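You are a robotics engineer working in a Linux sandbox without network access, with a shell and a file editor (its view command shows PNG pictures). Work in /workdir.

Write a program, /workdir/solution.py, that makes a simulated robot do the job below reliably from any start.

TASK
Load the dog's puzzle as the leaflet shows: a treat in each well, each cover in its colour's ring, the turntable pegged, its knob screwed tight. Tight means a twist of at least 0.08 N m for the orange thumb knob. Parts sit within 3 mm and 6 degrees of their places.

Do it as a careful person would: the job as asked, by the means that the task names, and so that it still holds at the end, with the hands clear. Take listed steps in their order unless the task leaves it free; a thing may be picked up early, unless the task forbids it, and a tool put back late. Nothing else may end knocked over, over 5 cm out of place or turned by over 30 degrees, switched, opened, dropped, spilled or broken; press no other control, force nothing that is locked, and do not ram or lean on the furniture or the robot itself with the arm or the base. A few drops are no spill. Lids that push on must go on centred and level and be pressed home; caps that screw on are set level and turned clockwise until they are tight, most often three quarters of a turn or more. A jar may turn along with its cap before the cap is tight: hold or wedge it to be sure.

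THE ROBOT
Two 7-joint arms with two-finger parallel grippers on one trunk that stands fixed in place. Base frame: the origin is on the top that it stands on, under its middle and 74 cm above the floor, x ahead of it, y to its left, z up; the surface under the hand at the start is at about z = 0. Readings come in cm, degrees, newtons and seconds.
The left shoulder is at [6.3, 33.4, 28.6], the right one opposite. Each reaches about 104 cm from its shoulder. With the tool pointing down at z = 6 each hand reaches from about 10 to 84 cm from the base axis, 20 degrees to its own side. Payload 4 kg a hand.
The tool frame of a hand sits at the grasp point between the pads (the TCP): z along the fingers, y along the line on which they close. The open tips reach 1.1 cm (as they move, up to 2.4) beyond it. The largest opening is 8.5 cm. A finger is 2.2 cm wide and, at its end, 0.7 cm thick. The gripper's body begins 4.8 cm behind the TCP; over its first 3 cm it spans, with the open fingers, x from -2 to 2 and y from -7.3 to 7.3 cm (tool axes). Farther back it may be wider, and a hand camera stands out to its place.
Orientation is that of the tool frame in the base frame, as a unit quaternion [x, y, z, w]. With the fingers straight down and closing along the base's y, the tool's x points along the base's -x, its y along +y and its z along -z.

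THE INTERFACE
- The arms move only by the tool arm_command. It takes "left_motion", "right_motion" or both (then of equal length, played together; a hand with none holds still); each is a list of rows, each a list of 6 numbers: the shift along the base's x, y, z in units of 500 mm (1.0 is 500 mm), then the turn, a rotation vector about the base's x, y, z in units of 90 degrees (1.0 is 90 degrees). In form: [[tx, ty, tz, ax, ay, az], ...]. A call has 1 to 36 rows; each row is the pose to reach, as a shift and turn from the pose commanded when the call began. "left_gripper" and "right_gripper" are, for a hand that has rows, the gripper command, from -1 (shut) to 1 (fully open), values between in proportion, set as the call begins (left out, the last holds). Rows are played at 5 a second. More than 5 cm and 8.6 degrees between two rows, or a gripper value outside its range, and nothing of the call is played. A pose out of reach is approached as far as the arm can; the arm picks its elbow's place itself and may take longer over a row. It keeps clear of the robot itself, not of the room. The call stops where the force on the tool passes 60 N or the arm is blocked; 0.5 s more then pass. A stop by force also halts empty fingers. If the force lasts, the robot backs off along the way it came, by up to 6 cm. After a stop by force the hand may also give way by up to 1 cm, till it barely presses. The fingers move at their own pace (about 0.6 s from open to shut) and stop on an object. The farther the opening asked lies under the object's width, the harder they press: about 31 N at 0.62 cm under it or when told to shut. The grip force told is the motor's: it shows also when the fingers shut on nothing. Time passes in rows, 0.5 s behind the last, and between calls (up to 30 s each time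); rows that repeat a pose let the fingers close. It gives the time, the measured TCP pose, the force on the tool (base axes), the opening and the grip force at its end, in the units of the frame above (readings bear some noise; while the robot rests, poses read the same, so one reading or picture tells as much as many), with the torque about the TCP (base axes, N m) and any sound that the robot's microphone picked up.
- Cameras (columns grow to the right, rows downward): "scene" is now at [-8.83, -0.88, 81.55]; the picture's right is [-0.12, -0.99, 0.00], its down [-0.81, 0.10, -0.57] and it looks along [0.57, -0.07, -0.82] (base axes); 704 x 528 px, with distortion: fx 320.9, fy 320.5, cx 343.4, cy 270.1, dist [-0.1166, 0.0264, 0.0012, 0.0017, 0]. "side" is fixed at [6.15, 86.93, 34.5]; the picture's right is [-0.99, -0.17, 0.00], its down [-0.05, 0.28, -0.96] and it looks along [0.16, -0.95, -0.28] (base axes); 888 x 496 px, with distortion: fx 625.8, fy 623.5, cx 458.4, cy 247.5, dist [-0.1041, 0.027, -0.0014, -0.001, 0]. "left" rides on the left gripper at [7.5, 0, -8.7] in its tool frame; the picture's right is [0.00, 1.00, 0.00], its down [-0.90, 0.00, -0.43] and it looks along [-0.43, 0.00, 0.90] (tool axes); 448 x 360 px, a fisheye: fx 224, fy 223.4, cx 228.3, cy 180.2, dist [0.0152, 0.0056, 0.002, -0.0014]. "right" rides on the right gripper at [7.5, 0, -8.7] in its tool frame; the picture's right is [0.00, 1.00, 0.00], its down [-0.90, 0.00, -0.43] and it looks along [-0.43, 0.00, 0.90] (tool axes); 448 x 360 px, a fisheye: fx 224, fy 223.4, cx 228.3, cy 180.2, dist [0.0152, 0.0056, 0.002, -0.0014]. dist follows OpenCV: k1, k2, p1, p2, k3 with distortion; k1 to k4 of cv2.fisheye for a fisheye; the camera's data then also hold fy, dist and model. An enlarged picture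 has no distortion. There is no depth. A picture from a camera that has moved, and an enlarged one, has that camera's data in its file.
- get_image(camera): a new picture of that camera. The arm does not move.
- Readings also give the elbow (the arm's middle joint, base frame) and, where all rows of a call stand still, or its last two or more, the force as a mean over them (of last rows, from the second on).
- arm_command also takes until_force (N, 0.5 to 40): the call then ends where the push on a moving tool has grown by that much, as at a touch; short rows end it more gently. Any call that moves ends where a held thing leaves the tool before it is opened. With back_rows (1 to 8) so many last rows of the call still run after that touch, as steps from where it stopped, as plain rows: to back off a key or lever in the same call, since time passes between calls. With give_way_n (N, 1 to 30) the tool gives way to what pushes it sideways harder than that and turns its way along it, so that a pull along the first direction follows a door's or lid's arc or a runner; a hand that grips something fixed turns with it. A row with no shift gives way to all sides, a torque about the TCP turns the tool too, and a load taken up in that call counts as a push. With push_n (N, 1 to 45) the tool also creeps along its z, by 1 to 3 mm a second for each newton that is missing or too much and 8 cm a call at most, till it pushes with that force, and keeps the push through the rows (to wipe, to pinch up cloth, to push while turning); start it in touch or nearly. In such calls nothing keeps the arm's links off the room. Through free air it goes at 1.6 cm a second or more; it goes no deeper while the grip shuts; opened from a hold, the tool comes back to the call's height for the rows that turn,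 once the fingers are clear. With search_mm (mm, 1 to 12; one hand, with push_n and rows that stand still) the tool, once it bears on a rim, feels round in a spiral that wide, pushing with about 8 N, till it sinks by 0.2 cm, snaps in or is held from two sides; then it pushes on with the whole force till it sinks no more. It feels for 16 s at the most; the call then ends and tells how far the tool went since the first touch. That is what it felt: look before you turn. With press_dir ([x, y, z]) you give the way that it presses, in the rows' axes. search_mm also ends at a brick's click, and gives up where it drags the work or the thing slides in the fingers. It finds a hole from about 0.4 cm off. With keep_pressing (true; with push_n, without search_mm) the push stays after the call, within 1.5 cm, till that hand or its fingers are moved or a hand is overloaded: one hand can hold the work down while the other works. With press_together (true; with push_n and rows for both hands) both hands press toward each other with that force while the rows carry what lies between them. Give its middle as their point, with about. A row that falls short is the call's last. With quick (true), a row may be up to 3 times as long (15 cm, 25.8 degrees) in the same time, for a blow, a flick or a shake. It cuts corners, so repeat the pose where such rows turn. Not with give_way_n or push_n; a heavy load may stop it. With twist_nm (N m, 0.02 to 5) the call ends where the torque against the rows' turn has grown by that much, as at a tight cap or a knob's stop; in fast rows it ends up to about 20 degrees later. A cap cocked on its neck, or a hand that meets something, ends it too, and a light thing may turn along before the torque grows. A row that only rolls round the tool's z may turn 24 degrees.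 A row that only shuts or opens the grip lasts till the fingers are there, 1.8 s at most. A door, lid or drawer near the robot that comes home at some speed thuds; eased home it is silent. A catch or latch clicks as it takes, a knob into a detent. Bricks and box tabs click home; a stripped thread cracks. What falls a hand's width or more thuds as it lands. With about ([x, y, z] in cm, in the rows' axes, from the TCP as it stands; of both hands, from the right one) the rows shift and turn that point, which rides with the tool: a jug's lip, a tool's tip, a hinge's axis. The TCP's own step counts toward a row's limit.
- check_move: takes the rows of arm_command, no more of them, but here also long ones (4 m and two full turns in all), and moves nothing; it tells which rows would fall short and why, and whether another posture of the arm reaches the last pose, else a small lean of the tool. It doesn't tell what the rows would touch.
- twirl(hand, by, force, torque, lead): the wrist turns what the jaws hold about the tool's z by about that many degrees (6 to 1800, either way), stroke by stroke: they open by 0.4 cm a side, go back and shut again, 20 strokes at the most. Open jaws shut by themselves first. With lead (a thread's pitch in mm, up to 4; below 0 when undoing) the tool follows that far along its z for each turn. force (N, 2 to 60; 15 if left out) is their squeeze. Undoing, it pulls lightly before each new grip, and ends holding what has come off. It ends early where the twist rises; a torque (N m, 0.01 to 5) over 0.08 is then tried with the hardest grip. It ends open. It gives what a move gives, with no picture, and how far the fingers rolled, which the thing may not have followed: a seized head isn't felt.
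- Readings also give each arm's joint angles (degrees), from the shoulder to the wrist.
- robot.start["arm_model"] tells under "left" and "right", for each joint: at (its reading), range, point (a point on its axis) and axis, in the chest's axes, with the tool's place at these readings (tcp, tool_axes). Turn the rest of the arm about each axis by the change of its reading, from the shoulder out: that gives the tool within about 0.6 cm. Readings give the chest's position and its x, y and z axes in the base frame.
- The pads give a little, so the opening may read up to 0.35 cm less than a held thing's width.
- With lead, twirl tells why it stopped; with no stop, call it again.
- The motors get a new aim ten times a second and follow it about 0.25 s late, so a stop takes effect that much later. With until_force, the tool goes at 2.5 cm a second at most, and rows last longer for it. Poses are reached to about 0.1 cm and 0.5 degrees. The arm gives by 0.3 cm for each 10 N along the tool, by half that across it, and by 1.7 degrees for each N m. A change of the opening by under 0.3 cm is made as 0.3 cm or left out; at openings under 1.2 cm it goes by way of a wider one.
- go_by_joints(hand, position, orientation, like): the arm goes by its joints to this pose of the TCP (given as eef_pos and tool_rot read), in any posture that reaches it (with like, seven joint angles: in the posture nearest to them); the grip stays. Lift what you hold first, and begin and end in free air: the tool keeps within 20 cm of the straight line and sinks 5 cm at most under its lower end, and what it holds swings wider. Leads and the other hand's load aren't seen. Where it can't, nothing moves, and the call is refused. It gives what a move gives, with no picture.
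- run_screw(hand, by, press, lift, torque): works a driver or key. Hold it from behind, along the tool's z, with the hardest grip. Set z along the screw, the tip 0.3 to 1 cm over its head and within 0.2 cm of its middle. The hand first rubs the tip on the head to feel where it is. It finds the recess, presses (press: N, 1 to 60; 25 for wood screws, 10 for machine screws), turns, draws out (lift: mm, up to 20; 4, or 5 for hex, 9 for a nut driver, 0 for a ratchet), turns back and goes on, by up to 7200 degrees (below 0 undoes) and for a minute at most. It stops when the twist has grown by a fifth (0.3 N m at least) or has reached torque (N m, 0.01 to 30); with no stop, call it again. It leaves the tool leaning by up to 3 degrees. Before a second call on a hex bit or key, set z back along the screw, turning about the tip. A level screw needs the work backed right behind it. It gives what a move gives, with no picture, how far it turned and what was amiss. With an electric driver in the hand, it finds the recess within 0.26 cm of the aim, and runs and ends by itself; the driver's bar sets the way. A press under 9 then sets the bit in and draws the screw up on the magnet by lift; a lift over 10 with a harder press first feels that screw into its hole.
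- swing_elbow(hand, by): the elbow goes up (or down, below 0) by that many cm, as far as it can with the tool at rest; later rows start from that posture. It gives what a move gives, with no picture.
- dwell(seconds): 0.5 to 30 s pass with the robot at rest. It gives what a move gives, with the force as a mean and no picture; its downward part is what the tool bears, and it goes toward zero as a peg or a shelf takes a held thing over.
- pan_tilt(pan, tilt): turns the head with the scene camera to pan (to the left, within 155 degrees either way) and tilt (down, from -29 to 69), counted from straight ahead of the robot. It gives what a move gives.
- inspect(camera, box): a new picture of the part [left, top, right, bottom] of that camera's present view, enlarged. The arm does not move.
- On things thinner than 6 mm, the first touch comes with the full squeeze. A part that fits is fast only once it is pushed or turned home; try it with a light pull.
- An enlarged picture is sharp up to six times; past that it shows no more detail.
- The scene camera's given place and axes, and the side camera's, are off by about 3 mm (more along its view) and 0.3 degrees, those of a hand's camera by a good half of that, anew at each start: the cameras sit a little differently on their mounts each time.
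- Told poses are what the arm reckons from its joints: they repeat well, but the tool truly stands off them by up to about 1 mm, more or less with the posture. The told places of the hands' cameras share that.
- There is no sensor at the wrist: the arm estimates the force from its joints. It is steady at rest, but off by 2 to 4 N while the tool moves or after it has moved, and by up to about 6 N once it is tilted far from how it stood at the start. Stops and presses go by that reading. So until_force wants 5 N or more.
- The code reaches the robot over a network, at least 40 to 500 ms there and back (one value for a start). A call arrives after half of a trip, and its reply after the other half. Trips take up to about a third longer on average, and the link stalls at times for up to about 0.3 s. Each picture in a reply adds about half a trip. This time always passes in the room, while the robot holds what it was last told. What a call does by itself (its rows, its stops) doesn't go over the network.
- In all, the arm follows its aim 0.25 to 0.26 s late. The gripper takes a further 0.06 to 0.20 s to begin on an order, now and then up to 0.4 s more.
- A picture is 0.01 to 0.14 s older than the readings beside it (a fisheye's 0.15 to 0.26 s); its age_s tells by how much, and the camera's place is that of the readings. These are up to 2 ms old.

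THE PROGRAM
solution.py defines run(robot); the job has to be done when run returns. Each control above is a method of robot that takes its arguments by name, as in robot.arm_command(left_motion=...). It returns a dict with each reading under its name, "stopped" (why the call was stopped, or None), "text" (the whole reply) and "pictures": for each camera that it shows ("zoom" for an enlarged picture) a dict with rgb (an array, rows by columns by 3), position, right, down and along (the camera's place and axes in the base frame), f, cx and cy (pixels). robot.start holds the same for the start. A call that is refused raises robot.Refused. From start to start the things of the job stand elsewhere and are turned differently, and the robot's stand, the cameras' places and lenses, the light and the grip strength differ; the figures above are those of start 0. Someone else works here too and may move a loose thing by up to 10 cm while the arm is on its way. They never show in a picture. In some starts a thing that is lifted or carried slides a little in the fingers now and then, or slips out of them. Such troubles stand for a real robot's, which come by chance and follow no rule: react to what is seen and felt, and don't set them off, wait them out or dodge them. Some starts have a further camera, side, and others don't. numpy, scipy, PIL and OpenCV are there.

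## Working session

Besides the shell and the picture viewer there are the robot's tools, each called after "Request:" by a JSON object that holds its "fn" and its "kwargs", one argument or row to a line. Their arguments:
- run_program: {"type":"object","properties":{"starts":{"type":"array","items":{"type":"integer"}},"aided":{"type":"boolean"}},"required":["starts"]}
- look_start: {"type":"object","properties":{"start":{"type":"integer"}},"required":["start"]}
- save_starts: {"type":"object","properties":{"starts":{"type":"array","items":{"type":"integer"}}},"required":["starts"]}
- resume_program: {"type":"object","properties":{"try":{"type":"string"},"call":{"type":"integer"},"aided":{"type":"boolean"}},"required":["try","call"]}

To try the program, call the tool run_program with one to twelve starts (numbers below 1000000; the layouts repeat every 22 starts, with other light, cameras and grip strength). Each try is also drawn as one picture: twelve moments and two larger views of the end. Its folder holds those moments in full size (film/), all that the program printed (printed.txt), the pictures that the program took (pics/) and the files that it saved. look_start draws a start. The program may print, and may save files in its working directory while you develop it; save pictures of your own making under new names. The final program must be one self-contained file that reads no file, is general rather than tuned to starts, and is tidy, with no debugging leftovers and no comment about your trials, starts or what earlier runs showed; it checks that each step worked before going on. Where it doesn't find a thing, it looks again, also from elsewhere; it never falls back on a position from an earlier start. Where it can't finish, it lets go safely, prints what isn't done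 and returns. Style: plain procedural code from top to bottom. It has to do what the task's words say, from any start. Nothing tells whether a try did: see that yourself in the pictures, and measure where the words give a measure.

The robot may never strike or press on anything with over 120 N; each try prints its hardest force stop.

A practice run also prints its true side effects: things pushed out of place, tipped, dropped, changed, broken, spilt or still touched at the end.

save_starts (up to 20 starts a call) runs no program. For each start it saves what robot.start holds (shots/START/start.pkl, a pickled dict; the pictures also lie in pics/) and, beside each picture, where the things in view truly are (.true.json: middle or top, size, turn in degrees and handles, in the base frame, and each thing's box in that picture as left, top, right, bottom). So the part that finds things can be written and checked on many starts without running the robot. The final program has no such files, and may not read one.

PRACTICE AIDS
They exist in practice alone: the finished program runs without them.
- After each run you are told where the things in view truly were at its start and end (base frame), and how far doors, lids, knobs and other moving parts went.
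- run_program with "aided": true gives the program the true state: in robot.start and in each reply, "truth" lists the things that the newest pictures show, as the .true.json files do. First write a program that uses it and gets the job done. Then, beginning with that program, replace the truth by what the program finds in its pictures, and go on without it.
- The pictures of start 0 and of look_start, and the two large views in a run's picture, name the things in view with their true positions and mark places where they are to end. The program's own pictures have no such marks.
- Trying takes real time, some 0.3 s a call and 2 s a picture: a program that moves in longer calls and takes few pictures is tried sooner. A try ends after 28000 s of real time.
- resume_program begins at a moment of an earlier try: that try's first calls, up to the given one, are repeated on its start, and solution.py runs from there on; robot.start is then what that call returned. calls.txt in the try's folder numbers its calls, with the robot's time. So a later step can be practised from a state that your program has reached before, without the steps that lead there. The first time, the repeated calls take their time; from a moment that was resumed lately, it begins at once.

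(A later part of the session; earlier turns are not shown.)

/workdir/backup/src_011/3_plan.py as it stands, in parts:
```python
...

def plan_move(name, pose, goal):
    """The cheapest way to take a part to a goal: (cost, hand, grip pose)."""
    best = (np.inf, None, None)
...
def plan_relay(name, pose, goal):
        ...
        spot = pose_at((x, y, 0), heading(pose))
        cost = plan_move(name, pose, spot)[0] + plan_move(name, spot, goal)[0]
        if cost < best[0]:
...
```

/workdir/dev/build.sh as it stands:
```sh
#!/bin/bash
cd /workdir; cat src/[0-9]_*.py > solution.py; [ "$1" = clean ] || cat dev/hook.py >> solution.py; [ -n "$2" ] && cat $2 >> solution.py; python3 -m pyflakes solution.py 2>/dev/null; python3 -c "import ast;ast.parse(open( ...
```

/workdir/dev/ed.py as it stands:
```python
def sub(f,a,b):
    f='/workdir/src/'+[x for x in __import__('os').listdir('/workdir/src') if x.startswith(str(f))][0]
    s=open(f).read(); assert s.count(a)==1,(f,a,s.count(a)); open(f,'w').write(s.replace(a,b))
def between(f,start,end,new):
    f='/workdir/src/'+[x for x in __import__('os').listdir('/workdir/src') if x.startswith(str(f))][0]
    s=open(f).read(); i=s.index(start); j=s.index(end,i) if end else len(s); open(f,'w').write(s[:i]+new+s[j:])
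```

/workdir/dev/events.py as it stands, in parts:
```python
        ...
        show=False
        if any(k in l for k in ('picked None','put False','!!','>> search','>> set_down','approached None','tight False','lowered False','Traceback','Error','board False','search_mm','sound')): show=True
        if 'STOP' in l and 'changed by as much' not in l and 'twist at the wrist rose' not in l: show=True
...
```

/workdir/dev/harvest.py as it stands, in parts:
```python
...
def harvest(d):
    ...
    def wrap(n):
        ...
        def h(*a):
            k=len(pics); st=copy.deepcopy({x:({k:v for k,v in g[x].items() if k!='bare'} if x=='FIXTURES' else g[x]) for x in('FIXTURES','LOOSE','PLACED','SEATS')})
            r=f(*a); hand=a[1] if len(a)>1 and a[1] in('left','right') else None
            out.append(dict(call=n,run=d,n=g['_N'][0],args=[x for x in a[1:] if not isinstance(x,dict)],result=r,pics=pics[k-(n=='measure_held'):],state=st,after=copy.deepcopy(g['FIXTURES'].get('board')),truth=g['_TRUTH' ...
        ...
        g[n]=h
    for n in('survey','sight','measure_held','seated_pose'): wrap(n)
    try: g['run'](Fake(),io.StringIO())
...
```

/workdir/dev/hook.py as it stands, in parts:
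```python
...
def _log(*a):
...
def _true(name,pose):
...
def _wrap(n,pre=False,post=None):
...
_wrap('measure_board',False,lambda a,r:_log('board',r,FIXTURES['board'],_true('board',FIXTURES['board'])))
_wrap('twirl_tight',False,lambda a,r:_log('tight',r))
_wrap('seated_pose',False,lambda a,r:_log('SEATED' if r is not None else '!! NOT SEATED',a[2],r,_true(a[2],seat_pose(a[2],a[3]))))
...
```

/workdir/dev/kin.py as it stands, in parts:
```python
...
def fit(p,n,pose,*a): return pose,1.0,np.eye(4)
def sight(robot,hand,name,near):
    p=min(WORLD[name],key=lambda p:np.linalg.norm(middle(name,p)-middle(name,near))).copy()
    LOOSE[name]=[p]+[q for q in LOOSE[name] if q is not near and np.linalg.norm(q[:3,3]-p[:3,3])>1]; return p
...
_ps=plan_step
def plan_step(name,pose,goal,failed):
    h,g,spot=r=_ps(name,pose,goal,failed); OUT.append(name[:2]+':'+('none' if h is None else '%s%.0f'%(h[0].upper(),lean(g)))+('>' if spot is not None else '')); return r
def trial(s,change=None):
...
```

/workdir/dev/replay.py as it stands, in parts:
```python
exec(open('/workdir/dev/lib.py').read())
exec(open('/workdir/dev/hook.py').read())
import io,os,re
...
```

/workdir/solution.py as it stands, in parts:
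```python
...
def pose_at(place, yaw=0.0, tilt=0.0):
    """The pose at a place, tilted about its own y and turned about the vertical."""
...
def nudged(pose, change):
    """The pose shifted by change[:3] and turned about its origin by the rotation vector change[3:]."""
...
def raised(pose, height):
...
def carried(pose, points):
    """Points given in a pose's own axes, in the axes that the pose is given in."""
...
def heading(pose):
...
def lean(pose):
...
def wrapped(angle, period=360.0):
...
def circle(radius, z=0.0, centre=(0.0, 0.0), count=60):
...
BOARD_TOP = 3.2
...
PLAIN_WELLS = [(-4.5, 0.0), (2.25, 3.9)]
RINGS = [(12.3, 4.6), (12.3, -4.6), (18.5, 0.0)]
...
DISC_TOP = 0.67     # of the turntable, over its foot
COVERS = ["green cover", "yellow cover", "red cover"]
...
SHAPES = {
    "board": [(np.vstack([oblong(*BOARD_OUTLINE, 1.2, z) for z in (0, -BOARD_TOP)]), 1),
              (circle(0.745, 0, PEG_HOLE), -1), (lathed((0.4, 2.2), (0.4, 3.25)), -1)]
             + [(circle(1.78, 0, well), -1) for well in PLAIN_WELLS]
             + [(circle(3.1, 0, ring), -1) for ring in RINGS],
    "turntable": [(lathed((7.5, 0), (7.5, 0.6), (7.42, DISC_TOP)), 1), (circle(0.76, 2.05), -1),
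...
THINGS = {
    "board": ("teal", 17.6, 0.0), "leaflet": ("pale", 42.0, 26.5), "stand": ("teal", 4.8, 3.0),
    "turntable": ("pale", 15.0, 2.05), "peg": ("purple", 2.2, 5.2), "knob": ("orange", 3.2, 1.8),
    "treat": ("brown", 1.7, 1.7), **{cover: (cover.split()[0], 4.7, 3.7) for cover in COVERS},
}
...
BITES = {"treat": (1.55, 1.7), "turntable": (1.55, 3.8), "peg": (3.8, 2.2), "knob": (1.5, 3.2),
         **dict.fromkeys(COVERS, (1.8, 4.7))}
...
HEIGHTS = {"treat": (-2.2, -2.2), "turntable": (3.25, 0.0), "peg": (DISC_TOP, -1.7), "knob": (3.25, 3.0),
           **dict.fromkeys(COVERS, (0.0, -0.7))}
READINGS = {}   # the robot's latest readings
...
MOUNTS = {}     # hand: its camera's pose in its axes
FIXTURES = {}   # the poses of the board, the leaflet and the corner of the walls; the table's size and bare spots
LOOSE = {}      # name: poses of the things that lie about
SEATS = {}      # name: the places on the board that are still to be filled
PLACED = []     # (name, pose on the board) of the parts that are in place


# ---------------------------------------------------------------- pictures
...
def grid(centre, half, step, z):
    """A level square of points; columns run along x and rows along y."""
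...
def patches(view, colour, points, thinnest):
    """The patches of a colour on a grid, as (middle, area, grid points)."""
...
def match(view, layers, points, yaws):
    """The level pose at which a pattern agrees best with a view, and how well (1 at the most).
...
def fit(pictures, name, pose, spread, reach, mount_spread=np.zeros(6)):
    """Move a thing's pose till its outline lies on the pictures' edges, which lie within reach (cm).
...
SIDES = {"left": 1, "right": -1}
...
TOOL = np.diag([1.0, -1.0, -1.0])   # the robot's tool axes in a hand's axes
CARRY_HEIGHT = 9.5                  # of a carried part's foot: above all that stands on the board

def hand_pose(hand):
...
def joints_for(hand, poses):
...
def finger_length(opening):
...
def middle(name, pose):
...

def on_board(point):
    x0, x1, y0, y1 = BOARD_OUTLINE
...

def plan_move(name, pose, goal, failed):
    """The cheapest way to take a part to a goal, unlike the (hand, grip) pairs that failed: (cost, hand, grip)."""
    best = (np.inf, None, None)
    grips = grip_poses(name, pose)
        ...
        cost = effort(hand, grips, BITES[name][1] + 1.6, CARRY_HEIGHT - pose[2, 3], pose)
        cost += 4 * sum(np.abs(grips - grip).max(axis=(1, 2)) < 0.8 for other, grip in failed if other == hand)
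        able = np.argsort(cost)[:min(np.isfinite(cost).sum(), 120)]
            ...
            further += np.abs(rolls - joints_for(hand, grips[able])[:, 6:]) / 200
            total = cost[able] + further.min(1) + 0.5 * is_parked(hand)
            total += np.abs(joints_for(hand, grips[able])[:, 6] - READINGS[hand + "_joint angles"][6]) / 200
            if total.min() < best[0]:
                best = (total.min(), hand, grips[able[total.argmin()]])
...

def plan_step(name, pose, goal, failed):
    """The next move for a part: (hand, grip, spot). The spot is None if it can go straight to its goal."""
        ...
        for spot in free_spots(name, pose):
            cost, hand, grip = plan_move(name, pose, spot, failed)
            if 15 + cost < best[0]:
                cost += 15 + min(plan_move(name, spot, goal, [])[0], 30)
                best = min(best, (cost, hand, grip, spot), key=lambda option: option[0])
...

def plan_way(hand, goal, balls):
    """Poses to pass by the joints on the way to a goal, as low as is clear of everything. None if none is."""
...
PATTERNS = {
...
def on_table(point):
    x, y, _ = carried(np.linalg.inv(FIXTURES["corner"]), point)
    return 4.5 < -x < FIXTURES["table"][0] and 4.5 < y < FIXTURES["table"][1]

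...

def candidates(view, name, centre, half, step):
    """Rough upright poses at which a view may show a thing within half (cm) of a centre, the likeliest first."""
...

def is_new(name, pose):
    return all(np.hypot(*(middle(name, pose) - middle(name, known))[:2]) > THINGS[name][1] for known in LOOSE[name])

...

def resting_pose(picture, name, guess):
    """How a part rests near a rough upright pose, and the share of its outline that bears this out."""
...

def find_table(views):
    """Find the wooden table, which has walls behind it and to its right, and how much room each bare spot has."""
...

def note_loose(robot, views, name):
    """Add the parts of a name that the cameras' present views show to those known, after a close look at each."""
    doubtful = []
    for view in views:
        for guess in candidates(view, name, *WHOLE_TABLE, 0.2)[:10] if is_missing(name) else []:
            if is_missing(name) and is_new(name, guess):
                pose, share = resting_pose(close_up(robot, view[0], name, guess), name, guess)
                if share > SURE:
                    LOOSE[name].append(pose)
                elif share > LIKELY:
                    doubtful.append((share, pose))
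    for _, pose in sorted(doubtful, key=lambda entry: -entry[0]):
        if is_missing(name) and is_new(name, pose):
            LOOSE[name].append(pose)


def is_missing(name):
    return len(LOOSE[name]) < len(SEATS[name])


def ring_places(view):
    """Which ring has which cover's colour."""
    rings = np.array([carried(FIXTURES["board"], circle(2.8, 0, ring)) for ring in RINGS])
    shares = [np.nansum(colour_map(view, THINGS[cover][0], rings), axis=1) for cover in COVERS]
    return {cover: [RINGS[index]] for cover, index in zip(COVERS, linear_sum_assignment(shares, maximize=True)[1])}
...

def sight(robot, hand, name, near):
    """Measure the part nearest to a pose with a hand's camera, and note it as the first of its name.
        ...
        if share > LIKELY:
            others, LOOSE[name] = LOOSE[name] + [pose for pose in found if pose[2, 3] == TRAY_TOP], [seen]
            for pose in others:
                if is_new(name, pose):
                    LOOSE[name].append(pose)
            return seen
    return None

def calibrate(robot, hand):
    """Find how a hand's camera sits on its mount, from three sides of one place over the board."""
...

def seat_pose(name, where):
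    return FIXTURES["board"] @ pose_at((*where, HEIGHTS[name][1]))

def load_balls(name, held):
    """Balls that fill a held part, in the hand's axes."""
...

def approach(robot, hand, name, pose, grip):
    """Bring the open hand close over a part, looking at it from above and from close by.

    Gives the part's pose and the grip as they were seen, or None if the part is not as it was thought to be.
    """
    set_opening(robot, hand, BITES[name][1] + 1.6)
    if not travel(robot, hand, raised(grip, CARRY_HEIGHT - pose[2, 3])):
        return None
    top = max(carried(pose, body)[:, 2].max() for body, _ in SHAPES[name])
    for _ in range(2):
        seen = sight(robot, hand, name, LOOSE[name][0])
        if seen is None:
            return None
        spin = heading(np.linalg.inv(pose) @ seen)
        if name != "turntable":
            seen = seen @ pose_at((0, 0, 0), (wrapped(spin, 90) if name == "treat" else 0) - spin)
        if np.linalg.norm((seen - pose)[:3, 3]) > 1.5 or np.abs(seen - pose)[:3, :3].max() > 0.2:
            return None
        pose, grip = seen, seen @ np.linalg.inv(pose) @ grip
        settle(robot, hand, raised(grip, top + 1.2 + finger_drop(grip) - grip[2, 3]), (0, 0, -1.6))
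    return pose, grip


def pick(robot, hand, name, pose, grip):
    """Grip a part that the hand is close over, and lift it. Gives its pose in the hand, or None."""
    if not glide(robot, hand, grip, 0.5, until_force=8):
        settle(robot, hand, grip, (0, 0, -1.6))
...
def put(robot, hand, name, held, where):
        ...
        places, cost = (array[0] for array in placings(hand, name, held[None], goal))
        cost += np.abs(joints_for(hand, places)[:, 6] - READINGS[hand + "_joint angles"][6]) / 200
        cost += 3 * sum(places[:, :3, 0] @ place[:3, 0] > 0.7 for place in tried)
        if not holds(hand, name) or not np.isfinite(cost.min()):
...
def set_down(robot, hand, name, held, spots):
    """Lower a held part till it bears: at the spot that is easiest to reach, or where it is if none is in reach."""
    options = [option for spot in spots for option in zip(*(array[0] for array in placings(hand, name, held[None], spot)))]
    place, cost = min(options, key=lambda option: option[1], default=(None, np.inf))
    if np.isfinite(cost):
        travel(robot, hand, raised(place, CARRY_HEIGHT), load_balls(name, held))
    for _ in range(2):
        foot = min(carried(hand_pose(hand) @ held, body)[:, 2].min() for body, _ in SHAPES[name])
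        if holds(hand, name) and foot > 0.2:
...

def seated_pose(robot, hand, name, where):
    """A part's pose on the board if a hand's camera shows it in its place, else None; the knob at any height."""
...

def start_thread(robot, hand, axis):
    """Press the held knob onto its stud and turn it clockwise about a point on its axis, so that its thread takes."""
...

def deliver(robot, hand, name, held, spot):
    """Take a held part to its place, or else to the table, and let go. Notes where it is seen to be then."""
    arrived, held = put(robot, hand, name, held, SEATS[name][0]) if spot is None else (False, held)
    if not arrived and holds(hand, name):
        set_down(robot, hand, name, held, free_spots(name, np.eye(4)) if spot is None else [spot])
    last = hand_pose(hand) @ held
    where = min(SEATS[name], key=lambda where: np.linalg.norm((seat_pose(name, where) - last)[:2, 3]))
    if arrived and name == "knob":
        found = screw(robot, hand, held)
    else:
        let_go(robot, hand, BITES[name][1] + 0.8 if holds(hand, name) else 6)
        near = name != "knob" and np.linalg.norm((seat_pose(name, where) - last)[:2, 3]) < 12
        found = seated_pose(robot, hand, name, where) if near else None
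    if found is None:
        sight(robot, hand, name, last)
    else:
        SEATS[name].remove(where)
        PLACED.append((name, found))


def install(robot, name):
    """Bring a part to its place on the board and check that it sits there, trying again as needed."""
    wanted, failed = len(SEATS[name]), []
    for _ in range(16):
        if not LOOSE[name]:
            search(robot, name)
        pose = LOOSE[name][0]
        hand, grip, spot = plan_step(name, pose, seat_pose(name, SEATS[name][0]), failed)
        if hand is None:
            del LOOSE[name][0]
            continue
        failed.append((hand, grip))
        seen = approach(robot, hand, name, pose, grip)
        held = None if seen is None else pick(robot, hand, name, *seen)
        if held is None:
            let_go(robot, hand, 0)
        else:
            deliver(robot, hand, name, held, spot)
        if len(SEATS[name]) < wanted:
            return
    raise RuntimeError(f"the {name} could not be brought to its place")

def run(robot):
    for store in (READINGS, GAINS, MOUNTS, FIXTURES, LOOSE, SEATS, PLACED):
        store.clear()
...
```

View /workdir/start0/pics/000_scene.png

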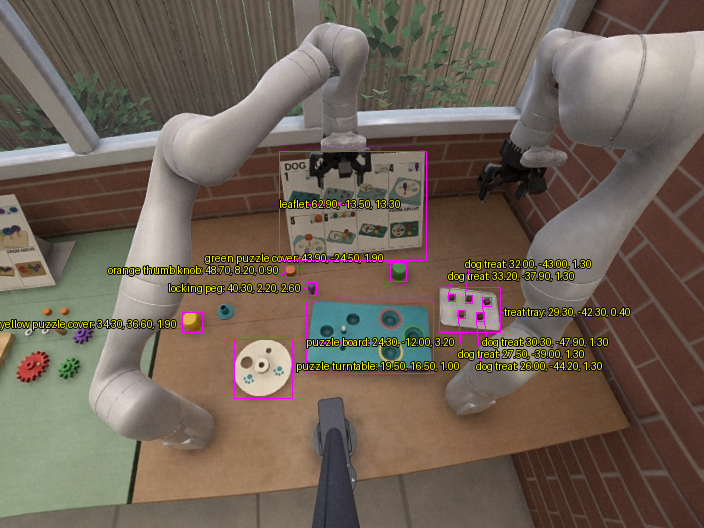

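```bash
cd /workdir && cat > /tmp/e.py <<'EOF'
exec(open('/workdir/dev/ed.py').read())
sub(1,'''PLACED = []     # (name, pose on the board) of the parts that are in place
''','''PLACED = []     # (name, pose on the board) of the parts that are in place
TRIED = []      # (hand, pose) of the grips tried on the part in turn
''')
# ---- plan
sub(3,'''def plan_move(name, pose, goal, failed):
    """The cheapest way to take a part to a goal, unlike the (hand, grip) pairs that failed: (cost, hand, grip)."""
''','''def detour(hand, poses):
    """A small cost for calling on a parked hand, and for rolling its wrist to each of the poses."""
    return 0.5 * is_parked(hand) + np.abs(joints_for(hand, poses)[:, 6] - READINGS[hand + "_joint angles"][6]) / 200


def easiest(poses, opening, lift, besides=None):
    """The hand and the pose, out of several, that are easiest to go down to; two Nones if none is in reach."""
    costs = {hand: effort(hand, poses, opening, lift, besides) + detour(hand, poses) for hand in SIDES}
    hand = min(costs, key=lambda hand: costs[hand].min())
    return (hand, poses[costs[hand].argmin()]) if np.isfinite(costs[hand].min()) else (None, None)


def plan_move(name, pose, goal):
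    """The cheapest way to take a part to a goal, unlike the grips tried before: (cost, hand, grip)."""
''')
sub(3,'for other, grip in failed if other == hand)','for other, grip in TRIED if other == hand)')
sub(3,'''            total = cost[able] + further.min(1) + 0.5 * is_parked(hand)
            total += np.abs(joints_for(hand, grips[able])[:, 6] - READINGS[hand + "_joint angles"][6]) / 200
''','''            total = cost[able] + further.min(1) + detour(hand, grips[able])
''')
sub(3,'def plan_step(name, pose, goal, failed):','def plan_step(name, pose, goal):')
sub(3,'plan_move(name, pose, goal, failed)\n    best','plan_move(name, pose, goal)\n    best')
sub(3,'plan_move(name, pose, spot, failed)','plan_move(name, pose, spot)')
sub(3,'plan_move(name, spot, goal, [])','plan_move(name, spot, goal)')
sub(3,'''def on_board(point):''','''def surface(name, pose):
    return np.vstack([carried(pose, body) for body, side in SHAPES[name] if side > 0])


def seat_pose(name, where):
    return FIXTURES["board"] @ pose_at((*where, HEIGHTS[name][1]))


def on_board(point):''')
sub(3,'''def plan_way(''','''def plan_drag(name, pose):
    """How to draw a part that the fingers can't get round toward free room: (hand, pose on its top, shift)."""
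    points = surface(name, pose)
    top = points[points[:, 2] > points[:, 2].max() - 0.05].mean(0)
    shifts = circle(2.5, count=24)
    shift = shifts[room_at(middle(name, pose) + shifts, pose).argmax()]
    toward = np.degrees(np.arctan2(shift[1], shift[0]))
    touches = np.array([pose_at(top + shift / 8, toward, tilt) @ pose_at((0, 0, finger_length(0)), yaw)
                        for tilt in (0, 10, 20, 30) for yaw in range(0, 360, 15)])
    return *easiest(touches, 0, CARRY_HEIGHT - pose[2, 3], pose), shift


def plan_way(''')
# ---- find
sub(5,'return 4.5 < -x < FIXTURES["table"][0] and','return 4.5 < -x < FIXTURES["table"][0] - 3 and')
between(5,'def candidates(','def is_new(','''def sized_patches(view, name, points):
    """The grid points of the patches that have a thing's colour and about its size, the best sized first."""
    colour, width, height = THINGS[name]
    usual = 0.8 * width ** 2 + 0.5 * width * height
    found = []
    for centre, area, group in patches(view, colour, points, 0.42 * width):
        found.append((area / usual, group))
        if name == "treat" and area > 1.3 * usual:      # it may be two that touch
            side = (group - centre) @ np.linalg.svd(group - centre, full_matrices=False)[2][0] > 0
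            found += [(area / usual / 2, group[side]), (area / usual / 2, group[~side])]
    return [group for size, group in sorted(found, key=lambda entry: abs(np.log(entry[0]))) if 0.3 < size < 2.6]


def along_sight(eye, points, z):
    """Where the lines of sight to points pass a height."""
    return eye + (points - eye) * (z - eye[2]) / (points[..., 2:] - eye[2])


def well_round(eye, points):
    """The well through whose mouth all of the points are seen, or None."""
    mouth = carried(np.linalg.inv(FIXTURES["board"]), along_sight(eye, points, BOARD_TOP))[:, :2]
    return next((well for well in PLAIN_WELLS + RINGS if np.linalg.norm(mouth - well, axis=1).max() < 2.05), None)


def is_sunk(name, pose):
    return name == "treat" and on_board(pose[:3, 3]) and pose[2, 3] < BOARD_TOP - 2


def candidates(view, name, centre, half, step):
    """Rough upright poses at which a view may show a thing within half (cm) of a centre, the likeliest first."""
    eye, height = view[0]["pose"][:3, 3], THINGS[name][2]
    if name == "turntable":
        score, pose = match(view, PATTERNS[name], grid(centre, half, 2 * step, DISC_TOP), range(0, 360, 10))
        found = [(pose[None, :3, 3], heading(pose))] if score > 0.35 else []
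    else:
        found = [(group, 0.0) for group in sized_patches(view, name, grid(centre, half, step, height / 2))]
    poses = []
    for group, yaw in found:
        point = group.mean(0)
        well = well_round(eye, group) if name == "treat" else None
        if well in SEATS["treat"]:
            poses.append(seat_pose(name, well))
        elif well is None and on_table(point) and leaflet_gap(np.linspace(eye, point, 100)).min() > 0.5:
            upper = along_sight(eye, point, point[2] + BOARD_TOP)
            floor = support(view, name, upper if on_board(upper) else point)
            poses.append(pose_at((*along_sight(eye, point, point[2] + floor)[:2], floor), yaw))
    poses.sort(key=lambda pose: name == "treat" and pose[2, 3] == 0)
    return [pose for pose in poses if is_free(name, pose)]


def is_free(name, pose):
    """Whether what shows at a pose can be a thing of its own, not a piece or the shadow of something else."""
    if name == "stand":
        return pose[2, 3] == 0 and room_at(middle(name, pose)) > -0.5
    return name != "treat" or all(np.hypot(*(middle(other, seen) - pose[:3, 3])[:2]) > THINGS[other][1] / 2 + 0.7
                                  for other in ("peg", "knob", *COVERS) for seen in LOOSE.get(other, []))


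''')
between(5,'def resting_pose(','def find_table(','''def refitted(picture, name, pose, reach):
    """A part's pose measured near a known one, resting in the same way, and the share that bears it out."""
    askew = abs(wrapped(lean(pose), 90)) > 0.1
    turns = name in ("treat", "turntable") or 45 < lean(pose) < 135
    return fit([picture], name, pose, [1, 1, askew, 8 * askew, 8 * askew, 20 * turns], reach)[:2]


def resting_pose(picture, name, guess):
    """How a part rests near a rough upright pose, and the share of its outline that bears this out."""
    fits = [refitted(picture, name, guess @ pose_at((0, 0, 0), yaw), 1.0)
            for yaw in ((0, 30, -30) if name == "treat" else (0,))]
    if fits[0][1] < SURE and name not in ("treat", "turntable"):
        others = [lying_pose(name, guess[:3, 3], yaw) for yaw in range(0, 360, 30)] + [upturned(name, guess)]
        fits += [refitted(picture, name, other, 1.0) for other in others]
    pose, share = max(fits, key=lambda result: result[1])
    if share < SURE:
        askew, better = refitted(picture, name, pose @ pose_at((0, 0, 0), 0, 1), 1.0)
        askew, better = refitted(picture, name, askew, 1.0)
        if better > share + 0.15:
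            return askew, better - 0.15
    if name == "knob" and abs(lean(pose) - 90) > 45:
        upright = pose if lean(pose) < 90 else upturned(name, pose)
        pose = upturned(name, upright) if shows_hole(picture, upright) else upright
    return pose, share


''')
between(5,'def note_loose(','def is_missing(','''def note_loose(robot, views, name):
    """Add the parts of a name that the cameras' present views show to those known, after a close look at each.

    Places where grips have come to nothing count for less. Parts that lie on the board come first.
    """
    doubtful = []
    for view in views:
        for guess in candidates(view, name, *WHOLE_TABLE, 0.2)[:12] if is_missing(name) else []:
            if is_missing(name) and is_new(name, guess):
                pose, share = guess, 1.0
                if not is_sunk(name, guess):
                    pose, share = resting_pose(close_up(robot, view[0], name, guess), name, guess)
                share -= 0.1 * sum(np.hypot(*(grip[:3, 3] - middle(name, pose))[:2]) < 2.5 for _, grip in TRIED)
                if share > SURE and is_new(name, pose):
                    LOOSE[name].append(pose)
                elif share > LIKELY:
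                    doubtful.append((share, pose))
    for _, pose in sorted(doubtful, key=lambda entry: -entry[0]):
        if is_missing(name) and is_new(name, pose):
            LOOSE[name].append(pose)
    LOOSE[name].sort(key=lambda pose: not on_board(pose[:3, 3]))


''')
sub(5,'''    return all(np.hypot(*(middle(name, pose) - middle(name, known))[:2]) > THINGS[name][1] for known in LOOSE[name])''',
'''    gaps = [np.hypot(*(middle(name, pose) - middle(name, known))[:2]) for known in LOOSE[name]]
    return min(gaps, default=np.inf) > 0.85 * THINGS[name][1]''')
between(5,'def sight(','def calibrate(','''def sight(robot, hand, name):
    """Measure the first known part of a name anew with a hand's camera, or else the nearest one that shows.

    Gives its pose, or None if no such part shows.
    """
    wide, known = look(robot, hand), LOOSE[name].pop(0)
    seen, share = refitted(close_up(robot, wide, name, known), name, known, 0.6)
    found = candidates([wide], name, middle(name, known), 18, 0.15) if share < SURE else []
    for guess in sorted(found, key=lambda pose: np.linalg.norm(middle(name, pose) - middle(name, known)))[:3]:
        if not is_sunk(name, guess) and share < SURE:
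            other = resting_pose(close_up(robot, wide, name, guess), name, guess)
            seen, share = max((seen, share), other, key=lambda result: result[1])
    if share < LIKELY:
        return None
    others, LOOSE[name] = LOOSE[name], [seen]
    LOOSE[name] += [pose for pose in others if is_new(name, pose)]
    return seen


''')
# ---- job
between(6,'def seat_pose(','def load_balls(','')
between(6,'def approach(','def pick(','''def approach(robot, hand, name, pose, grip):
    """Bring the open hand close over a part, looking at it from above and from close by.

    Gives the part's pose and the grip as they were seen, or None if the part is not as it was thought to be.
    """
    set_opening(robot, hand, BITES[name][1] + 1.6)
    if not travel(robot, hand, raised(grip, CARRY_HEIGHT - pose[2, 3])):
        LOOSE[name] = []
        return None
    for _ in range(2):
        seen = sight(robot, hand, name)
        if seen is None:
            LOOSE[name] = []
            return None
        spin = heading(np.linalg.inv(pose) @ seen)
        if name != "turntable":
            seen = seen @ pose_at((0, 0, 0), (wrapped(spin, 90) if name == "treat" else 0) - spin)
        if np.linalg.norm((seen - pose)[:3, 3]) > 1.5 or np.abs(seen - pose)[:3, :3].max() > 0.2:
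            return None
        pose, grip = seen, seen @ np.linalg.inv(pose) @ grip
        clear = surface(name, pose)[:, 2].max() + 1.2 + finger_drop(grip)
        settle(robot, hand, raised(grip, clear - grip[2, 3]), (0, 0, -1.6))
    return pose, grip


''')
sub(6,'''        cost += np.abs(joints_for(hand, places)[:, 6] - READINGS[hand + "_joint angles"][6]) / 200
        cost += 3 * sum(''','''        cost += detour(hand, places) + 3 * sum(''')
sub(6,'''        foot = min(carried(hand_pose(hand) @ held, body)[:, 2].min() for body, _ in SHAPES[name])''','''        foot = surface(name, hand_pose(hand) @ held)[:, 2].min()''')
between(6,'def seated_pose(','def start_thread(','''def slide(robot, hand, touch, goal):
    """Press the shut fingertips on a part at one pose of the hand, and draw it along to another."""
    set_opening(robot, hand, 0)
    if not glide(robot, hand, raised(touch, 1.0), 1.5):
        settle(robot, hand, raised(touch, 1.0), (0, 0, -finger_length(0)))
        if glide(robot, hand, raised(touch, -0.5), 0.15, until_force=6):
            goal = raised(goal, hand_pose(hand)[2, 3] - goal[2, 3])
            glide(robot, hand, goal, 0.1, push_n=6, press_dir=[0, 0, -1])
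    let_go(robot, hand, 0)


def drag_out(robot, name, pose):
    """Draw a part out of a tight corner, so that it can be gripped."""
    hand, touch, shift = plan_drag(name, pose)
    TRIED.append((hand, pose if hand is None else touch))
    seen = None if hand is None else approach(robot, hand, name, pose, touch)
    if seen is not None:
        slide(robot, hand, seen[1], nudged(seen[1], np.r_[shift, 0, 0, 0]))
    if seen is not None or hand is None:
        LOOSE[name] = []


def sunk_treat(robot, where):
    """The pose of the treat in a well, as a hand's camera shows it from straight above, or None."""
    eye = carried(FIXTURES["board"], (*where, 19))
    hand, lookout = easiest(np.array([pose_at(eye, yaw, tilt) @ pose_at(-MOUNTS["left"][:3, 3])
                                      for yaw in range(0, 360, 15) for tilt in (0, 15, -15, 30)]), 3.3, 0)
    if hand is None or not travel(robot, hand, lookout):
        return None
    wide = look(robot, hand)
    view = [wide, enlarged(robot, wide, carried(FIXTURES["board"], (*where, 0)), 5)]
    measure_board(view)
    goal = seat_pose("treat", where)
    found = patches(view, "brown", grid(goal[:2, 3], 2.6, 0.04, goal[2, 3] + 1.45), 0.7)
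    _, area, group = max(found, key=lambda patch: patch[1], default=(None, 0, None))
    if area < 1.2 or well_round(wide["pose"][:3, 3], group) != where:
        return None
    centre, _, yaw = cv2.minAreaRect(group[:, :2].astype(np.float32))
    return pose_at((*centre, goal[2, 3]), heading(goal) + wrapped(yaw - heading(goal), 90))


def bed_treat(robot, where):
    """Check that a well holds a treat, and slide that to the middle if it lies off. Gives its pose on the board."""
    for tries_left in (2, 1, 0):
        pose = sunk_treat(robot, where)
        if pose is None:
            return None
        goal = seat_pose("treat", where)
        off = np.linalg.inv(goal) @ pose
        if not tries_left or (np.hypot(*off[:2, 3]) < 0.22 and abs(heading(off)) < 5):
            break
        tip = (pose[:3, 3] + goal[:3, 3]) / 2 + (0, 0, THINGS["treat"][2] + finger_length(0))
        hand, over = easiest(np.array([pose_at(tip + (0, 0, 1), yaw) for yaw in range(0, 360, 15)]), 0, 7)
        if hand is None or not travel(robot, hand, raised(over, 7)):
            break
        slide(robot, hand, raised(over, -1), goal @ np.linalg.inv(pose) @ over)
    return np.linalg.inv(FIXTURES["board"]) @ pose


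def seated_pose(robot, hand, name, where):
    """A part's pose on the board if a hand's camera shows it in its place, else None; the knob at any height."""
    wide = look(robot, hand)
    measure_board([wide])
    goal = raised(seat_pose(name, where), -0.4 * (name == "knob"))
    spread = [0.3, 0.3, name == "knob", 0, 0, 5 * (name == "turntable")]
    pose, share, _ = fit([close_up(robot, wide, name, goal)], name, goal, spread, 0.2 if name in COVERS else 0.8)
    off = np.linalg.inv(goal) @ pose
    good = share > 0.5 and np.hypot(*off[:2, 3]) < 0.3 and abs(heading(off)) < 1.8
    return np.linalg.inv(FIXTURES["board"]) @ pose if good else None


''')
between(6,'def deliver(','def run(','''def deliver(robot, hand, name, held, spot):
    """Take a held part to its place, or else to the table, and let go. Gives its pose on the board if it sits there."""
    where = SEATS[name][0]
    arrived, held = put(robot, hand, name, held, where) if spot is None else (False, held)
    if not arrived and holds(hand, name):
        set_down(robot, hand, name, held, free_spots(name, np.eye(4)) if spot is None else [spot])
    if arrived and name == "knob":
        return screw(robot, hand, held)
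    let_go(robot, hand, max(opening_of(hand), BITES[name][1]) + 0.8)
    if not arrived:
        return None
    return bed_treat(robot, where) if name == "treat" else seated_pose(robot, hand, name, where)


def note_placed(name, pose):
    """Note a part's pose on the board. With None it went astray, and all of its name have to be looked for again."""
    if pose is None:
        LOOSE[name] = []
    else:
        SEATS[name].remove(nearest_seat(name, FIXTURES["board"] @ pose))
        PLACED.append((name, pose))


def nearest_seat(name, pose):
    return min(SEATS[name], key=lambda where: np.linalg.norm((seat_pose(name, where) - pose)[:2, 3]))


def install(robot, name):
    """Bring a part to its place on the board and check that it sits there, trying again as needed."""
    wanted = len(SEATS[name])
    TRIED.clear()
    for _ in range(20):
        if not LOOSE[name]:
            search(robot, name)
        pose = LOOSE[name][0]
        if is_sunk(name, pose):
            TRIED.append((None, LOOSE[name].pop(0)))
            note_placed(name, bed_treat(robot, nearest_seat(name, pose)))
        else:
            move_part(robot, name, pose)
        if len(SEATS[name]) < wanted:
            return
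    raise RuntimeError(f"the {name} could not be brought to its place")


''')
sub(6,'''def install(robot, name):''','''def move_part(robot, name, pose):
    """Take a part to its place, or a step toward it: to a spot from where it can get there, or out of a corner."""
    hand, grip, spot = plan_step(name, pose, seat_pose(name, SEATS[name][0]))
    if hand is None:
        drag_out(robot, name, pose)
        return
    TRIED.append((hand, grip))
    seen = approach(robot, hand, name, pose, grip)
    held = None if seen is None else pick(robot, hand, name, *seen)
    if held is None:
        let_go(robot, hand, 0)
    else:
        note_placed(name, deliver(robot, hand, name, held, spot))


def install(robot, name):''')
sub(6,'LOOSE, SEATS, PLACED):','LOOSE, SEATS, PLACED, TRIED):')
EOF
python3 /tmp/e.py && dev/build.sh clean && python3 -m pyflakes solution.py; awk 'length>120{print FILENAME": "FNR}' src/*.py
```

```text
1363 solution.py
src/6_job.py: 133
python3.13: No module named pyflakes
```

```bash
cd /workdir && cat > /tmp/e.py <<'EOF'
exec(open('/workdir/dev/ed.py').read())
sub(5,'''    return fit([picture], name, pose, [1, 1, askew, 8 * askew, 8 * askew, 20 * turns], reach)[:2]
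''','''    pose, share, _ = fit([picture], name, pose, [1, 1, askew, 8 * askew, 8 * askew, 20 * turns], reach)
    if name == "knob" and not turns and share > LIKELY:
        upright = pose if lean(pose) < 90 else upturned(name, pose)
        pose = upturned(name, upright) if shows_hole(picture, upright) else upright
    return pose, share
''')
sub(5,'''            return askew, better - 0.15
    if name == "knob" and abs(lean(pose) - 90) > 45:
        upright = pose if lean(pose) < 90 else upturned(name, pose)
        pose = upturned(name, upright) if shows_hole(picture, upright) else upright
''','''            return askew, better - 0.15
''')
sub(5,'''    others, LOOSE[name] = LOOSE[name], [seen]
    LOOSE[name] += [pose for pose in others if is_new(name, pose)]
''','''    others, LOOSE[name] = LOOSE[name] + [pose for pose in found if pose[2, 3] == TRAY_TOP], [seen]
    for pose in others:
        if is_new(name, pose):
            LOOSE[name].append(pose)
''')
sub(6,'''def approach(robot, hand, name, pose, grip):
    """Bring the open hand close over a part, looking at it from above and from close by.
''','''def approach(robot, hand, name, pose, grip, opening):
    """Bring a hand close over a part, looking at it from above and from close by.
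''')
sub(6,'''    set_opening(robot, hand, BITES[name][1] + 1.6)
    if not travel(robot, hand, raised(grip, CARRY''','''    set_opening(robot, hand, opening)
    if not travel(robot, hand, raised(grip, CARRY''')
sub(6,'approach(robot, hand, name, pose, touch)','approach(robot, hand, name, pose, touch, 0)')
sub(6,'seen = approach(robot, hand, name, pose, grip)','seen = approach(robot, hand, name, pose, grip, BITES[name][1] + 1.6)')
sub(6,'pose_at(-MOUNTS["left"][:3, 3])','pose_at(-CAMERA)')
sub(3,'''CARRY_HEIGHT = 9.5 ''','''CAMERA = np.array([7.5, 0, 8.7])    # about where a hand's camera sits, in the hand's axes
CARRY_HEIGHT = 9.5 ''')
sub(6,'''    options = [option for spot in spots for option in zip(*(array[0] for array in placings(hand, name, held[None], spot)))]
    place, cost = min(options, key=lambda option: option[1], default=(None, np.inf))
''','''    plans = [placings(hand, name, held[None], spot) for spot in spots]
    options = [option for places, costs in plans for option in zip(places[0], costs[0])]
    place, cost = min(options, key=lambda option: option[1], default=(None, np.inf))
''')
EOF
python3 /tmp/e.py
cat > dev/lint.py <<'EOF'
import ast,builtins,symtable,sys,re
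src=open('/workdir/solution.py').read(); top=symtable.symtable(src,'s','exec')
defined={s.get_name() for s in top.get_symbols() if s.is_assigned() or s.is_imported() or s.is_namespace()}; used=set()
def walk(t):
    for s in t.get_symbols():
        if s.is_referenced() and (s.is_global() or t is top):
            used.add(s.get_name())
            if s.get_name() not in defined and not hasattr(builtins,s.get_name()): print('undefined',s.get_name(),'in',t.get_name())
    for c in t.get_children(): walk(c)
walk(top)
if 'DEV HOOK' not in src:
    print('unused',defined-used-{'run'}); print('long',[i+1 for i,l in enumerate(src.split('\n')) if len(l)>120])
    for f in ast.walk(ast.parse(src)):
        if isinstance(f,ast.FunctionDef):
            loads={n.id for n in ast.walk(f) if isinstance(n,ast.Name) and isinstance(n.ctx,ast.Load)}
            st={n.id for n in ast.walk(f) if isinstance(n,ast.Name) and isinstance(n.ctx,ast.Store)}|{a.arg for a in f.args.args}
            if st-loads-{'_'}: print('unused local',f.name,st-loads-{'_'})
EOF
sed -i 's#python3 -m pyflakes solution.py 2>/dev/null;#python3 dev/lint.py;#' dev/build.sh; dev/build.sh clean
python3 - <<'EOF'
s=open('/workdir/dev/hook.py').read()
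s=s.replace("_wrap('twirl_tight'","_wrap('drag_out',True); _wrap('slide',True)\n_wrap('sunk_treat',False,lambda a,r:_log('sunk',a[1],None if r is None else np.linalg.inv(seat_pose('treat',a[1]))@r,_true('treat',r)))\n_wrap('note_placed',False,lambda a,r:_log('PLACED' if a[1] is not None else '!! ASTRAY',a[0],a[1]))\n_wrap('twirl_tight'")
open('/workdir/dev/hook.py','w').write(s)
s=open('/workdir/dev/story.py').read()
s=s.replace("'tight')","'tight','sunk','drag_out','slide','ASTRAY')"); open('/workdir/dev/story.py','w').write(s)
s=open('/workdir/dev/events.py').read()
s=s.replace("'>> set_down'","'>> set_down','>> slide','>> drag'"); open('/workdir/dev/events.py','w').write(s)
s=open('/workdir/dev/harvest.py').read()
s=s.replace("'seated_pose'):","'seated_pose','sunk_treat'):").replace("for n in('survey'","for n in(x for x in('survey'").replace("'sunk_treat'): wrap(n)","'sunk_treat') if x in g): wrap(n)").replace("hand=a[1] if len(a)>1 and a[1] in('left','right')","hand=a[1] if len(a)>1 and isinstance(a[1],str) and a[1] in('left','right')"); open('/workdir/dev/harvest.py','w').write(s)
s=open('/workdir/dev/kin.py').read()
s=s.replace('''def sight(robot,hand,name,near):
''','''def sunk_treat(robot,where):
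    eye = carried(FIXTURES["board"], (*where, 19))
    hand, lookout = easiest(np.array([pose_at(eye, yaw, tilt) @ pose_at(-CAMERA) for yaw in range(0, 360, 15) for tilt in (0, 15, -15, 30)]), 3.3, 0)
    if hand is None or not travel(robot, hand, lookout): robot.notes.append('NO LOOKOUT'); return None
    OUT.append(hand[0]+'%.0f'%lean(lookout))
    tip=seat_pose('treat',where)[:3,3]+(0,0,5.1)
    if easiest(np.array([pose_at(tip,y) for y in range(0,360,15)]),0,7)[0] is None: OUT.append('nonudge')
    r=seated_pose(robot,hand,'treat',where); return None if r is None else FIXTURES['board']@r
def sight(robot,hand,name):
    near=LOOSE[name][0]
''').replace("def plan_step(name,pose,goal,failed):","def plan_step(name,pose,goal):").replace("_ps(name,pose,goal,failed)","_ps(name,pose,goal)")
open('/workdir/dev/kin.py','w').write(s)
EOF
(python3 dev/kin.py 0 1 2 3 4 5 6 7 8 9 10 > /tmp/k1.txt 2>&1 &) ; python3 dev/kin.py 11 12 13 14 15 16 17 18 19 20 21 > /tmp/k2.txt 2>&1; sleep 5; cat /tmp/k1.txt /tmp/k2.txt | sed "s/\['limit[^]]*\]'\]//"
```

```text
unused set()
long []
1368 solution.py
0 ok t502 cpu3 tr:R8 r0 tr:R8 r0 tr:R8 r0 tr:R16 l0 tr:L16 l0 tu:R0 pe:R0 kn:L0 gr:L0 ye:L0 re:R8  
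1 ok t484 cpu3 tr:R0 r0 tr:R8 r0 tr:R8 r0 tr:R8 r0 tr:R8 r0 tu:L8 pe:L0 kn:L0 gr:R16 ye:L8 re:R8 [] 
2 ok t441 cpu3 tr:R0 r0 tr:R8 r0 tr:L0 l0 tr:L0 l0 tr:L0 l0 tu:L8 pe:L16 kn:R0 gr:R0 ye:R0 re:R0  
3 ok t467 cpu3 tr:L0 l0 tr:L0 l0 tr:L8 l0 tr:L0 l0 tr:L0 l0 tu:R8 pe:R0 kn:R0 gr:R0 ye:R0 re:L24  
4 ok t471 cpu3 tr:L0 l0 tr:L8 l0 tr:L0 l0 tr:L0 l0 tr:L8 l0 tu:R0 pe:L0 kn:L0 gr:R0 ye:R0 re:R0 [] 
5 ok t510 cpu3 tr:L0 l0 tr:L0 l0 tr:L8 r0 tr:L0 l0 tr:R16 r0 tu:R8 pe:L0 kn:L0 gr:R0 ye:L0 re:R0 [] 
6 ok t513 cpu3 tr:R8 r0 tr:R8 r0 tr:R8 r0 tr:R16 l0 tr:R16 l0 tu:R0 pe:R0 kn:L0 gr:R8 ye:L0 re:R0 [] 
7 ok t489 cpu3 tr:R8 r0 tr:L0 l0 tr:L0 l0 tr:L8 l0 tr:L8 l0 tu:R0 pe:L0 kn:L0 gr:R0 ye:L0 re:L0 [] 
8 ok t489 cpu3 tr:R8 r0 tr:L0 l0 tr:L0 l0 tr:L16 l0 nonudge tr:L0 l0 tu:R0 pe:L8 kn:L0 gr:L0 ye:L16 re:L0  
9 ok t505 cpu3 tr:L0 l0 tr:L8 l0 tr:L8 l0 tr:L0 l0 tr:R32 l0 tu:R0 pe:R16 kn:R0 gr:L0 ye:L0 re:R0  
10 ok t502 cpu3 tr:R8 r0 tr:R8 r0 tr:R8 r0 tr:L8 l0 tr:R16 l0 tu:R0 pe:L0 kn:L0 gr:R8 ye:L0 re:R32  
11 ok t445 cpu3 tr:R0 r0 tr:R0 r0 tr:R8 r0 tr:R0 r0 tr:R8 r0 tu:L8 pe:L0 kn:L0 gr:R0 ye:R0 re:R0  
12 ok t478 cpu4 tr:L0 l0 tr:L8 l0 tr:L8 l0 tr:L0 l0 tr:L8 l0 tu:R0 pe:L0 kn:L0 gr:L0 ye:L0 re:R0 [] 
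13 ok t497 cpu3 tr:R8 r0 tr:R8 r0 tr:R8 r0 tr:L16 l0 tr:R16 l0 tu:R0 pe:R0 kn:R0 gr:R32 ye:L0 re:R0 [] 
14 ok t493 cpu3 tr:L8 l0 tr:R8 r0 tr:R8 r0 tr:L8 l0 tr:L16 l0 tu:R0 pe:R0 kn:R0 gr:L0 ye:L0 re:R0 [] 
15 ok t489 cpu3 tr:L0 l0 tr:L0 l0 tr:L8 l0 tr:L0 l0 tr:L8 l0 tu:R0 pe:L0 kn:L0 gr:R0 ye:R0 re:R0 [] 
16 ok t469 cpu3 tr:R0 r0 tr:R8 r0 tr:L0 l0 tr:L0 l0 tr:L0 l0 tu:R0 pe:L16 kn:L0 gr:R32 ye:L0 re:L0 [] 
17 ok t512 cpu3 tr:L0 l0 tr:L0 l0 tr:L8 l0 tr:L0 l0 tr:L16 r0 tu:R8 pe:L0 kn:L0 gr:R0 ye:L0 re:R0 [] 
18 ok t464 cpu3 tr:R0 r0 tr:R0 r0 tr:R8 r0 tr:R8 r0 tr:R8 r0 tu:R16 pe:R24 kn:L0 gr:R0 ye:R8 re:R0  
19 ok t477 cpu3 tr:R8 r0 tr:R8 r0 tr:R8 r0 tr:L0 l0 tr:L0 l0 tu:R0 pe:L16 kn:L0 gr:L0 ye:L0 re:R0 [] 
20 ok t479 cpu3 tr:L0 l0 tr:L0 l0 tr:L8 l0 tr:L0 l0 tr:L8 l0 tu:L8 pe:L0 kn:L0 gr:R0 ye:L0 re:R0 [] 
21 ok t471 cpu3 tr:L16 l0 tr:R8 r0 tr:R0 r0 tr:R8 r0 tr:R8 r0 tu:L16 pe:L0 kn:L0 gr:R0 ye:R16 re:R0  
```

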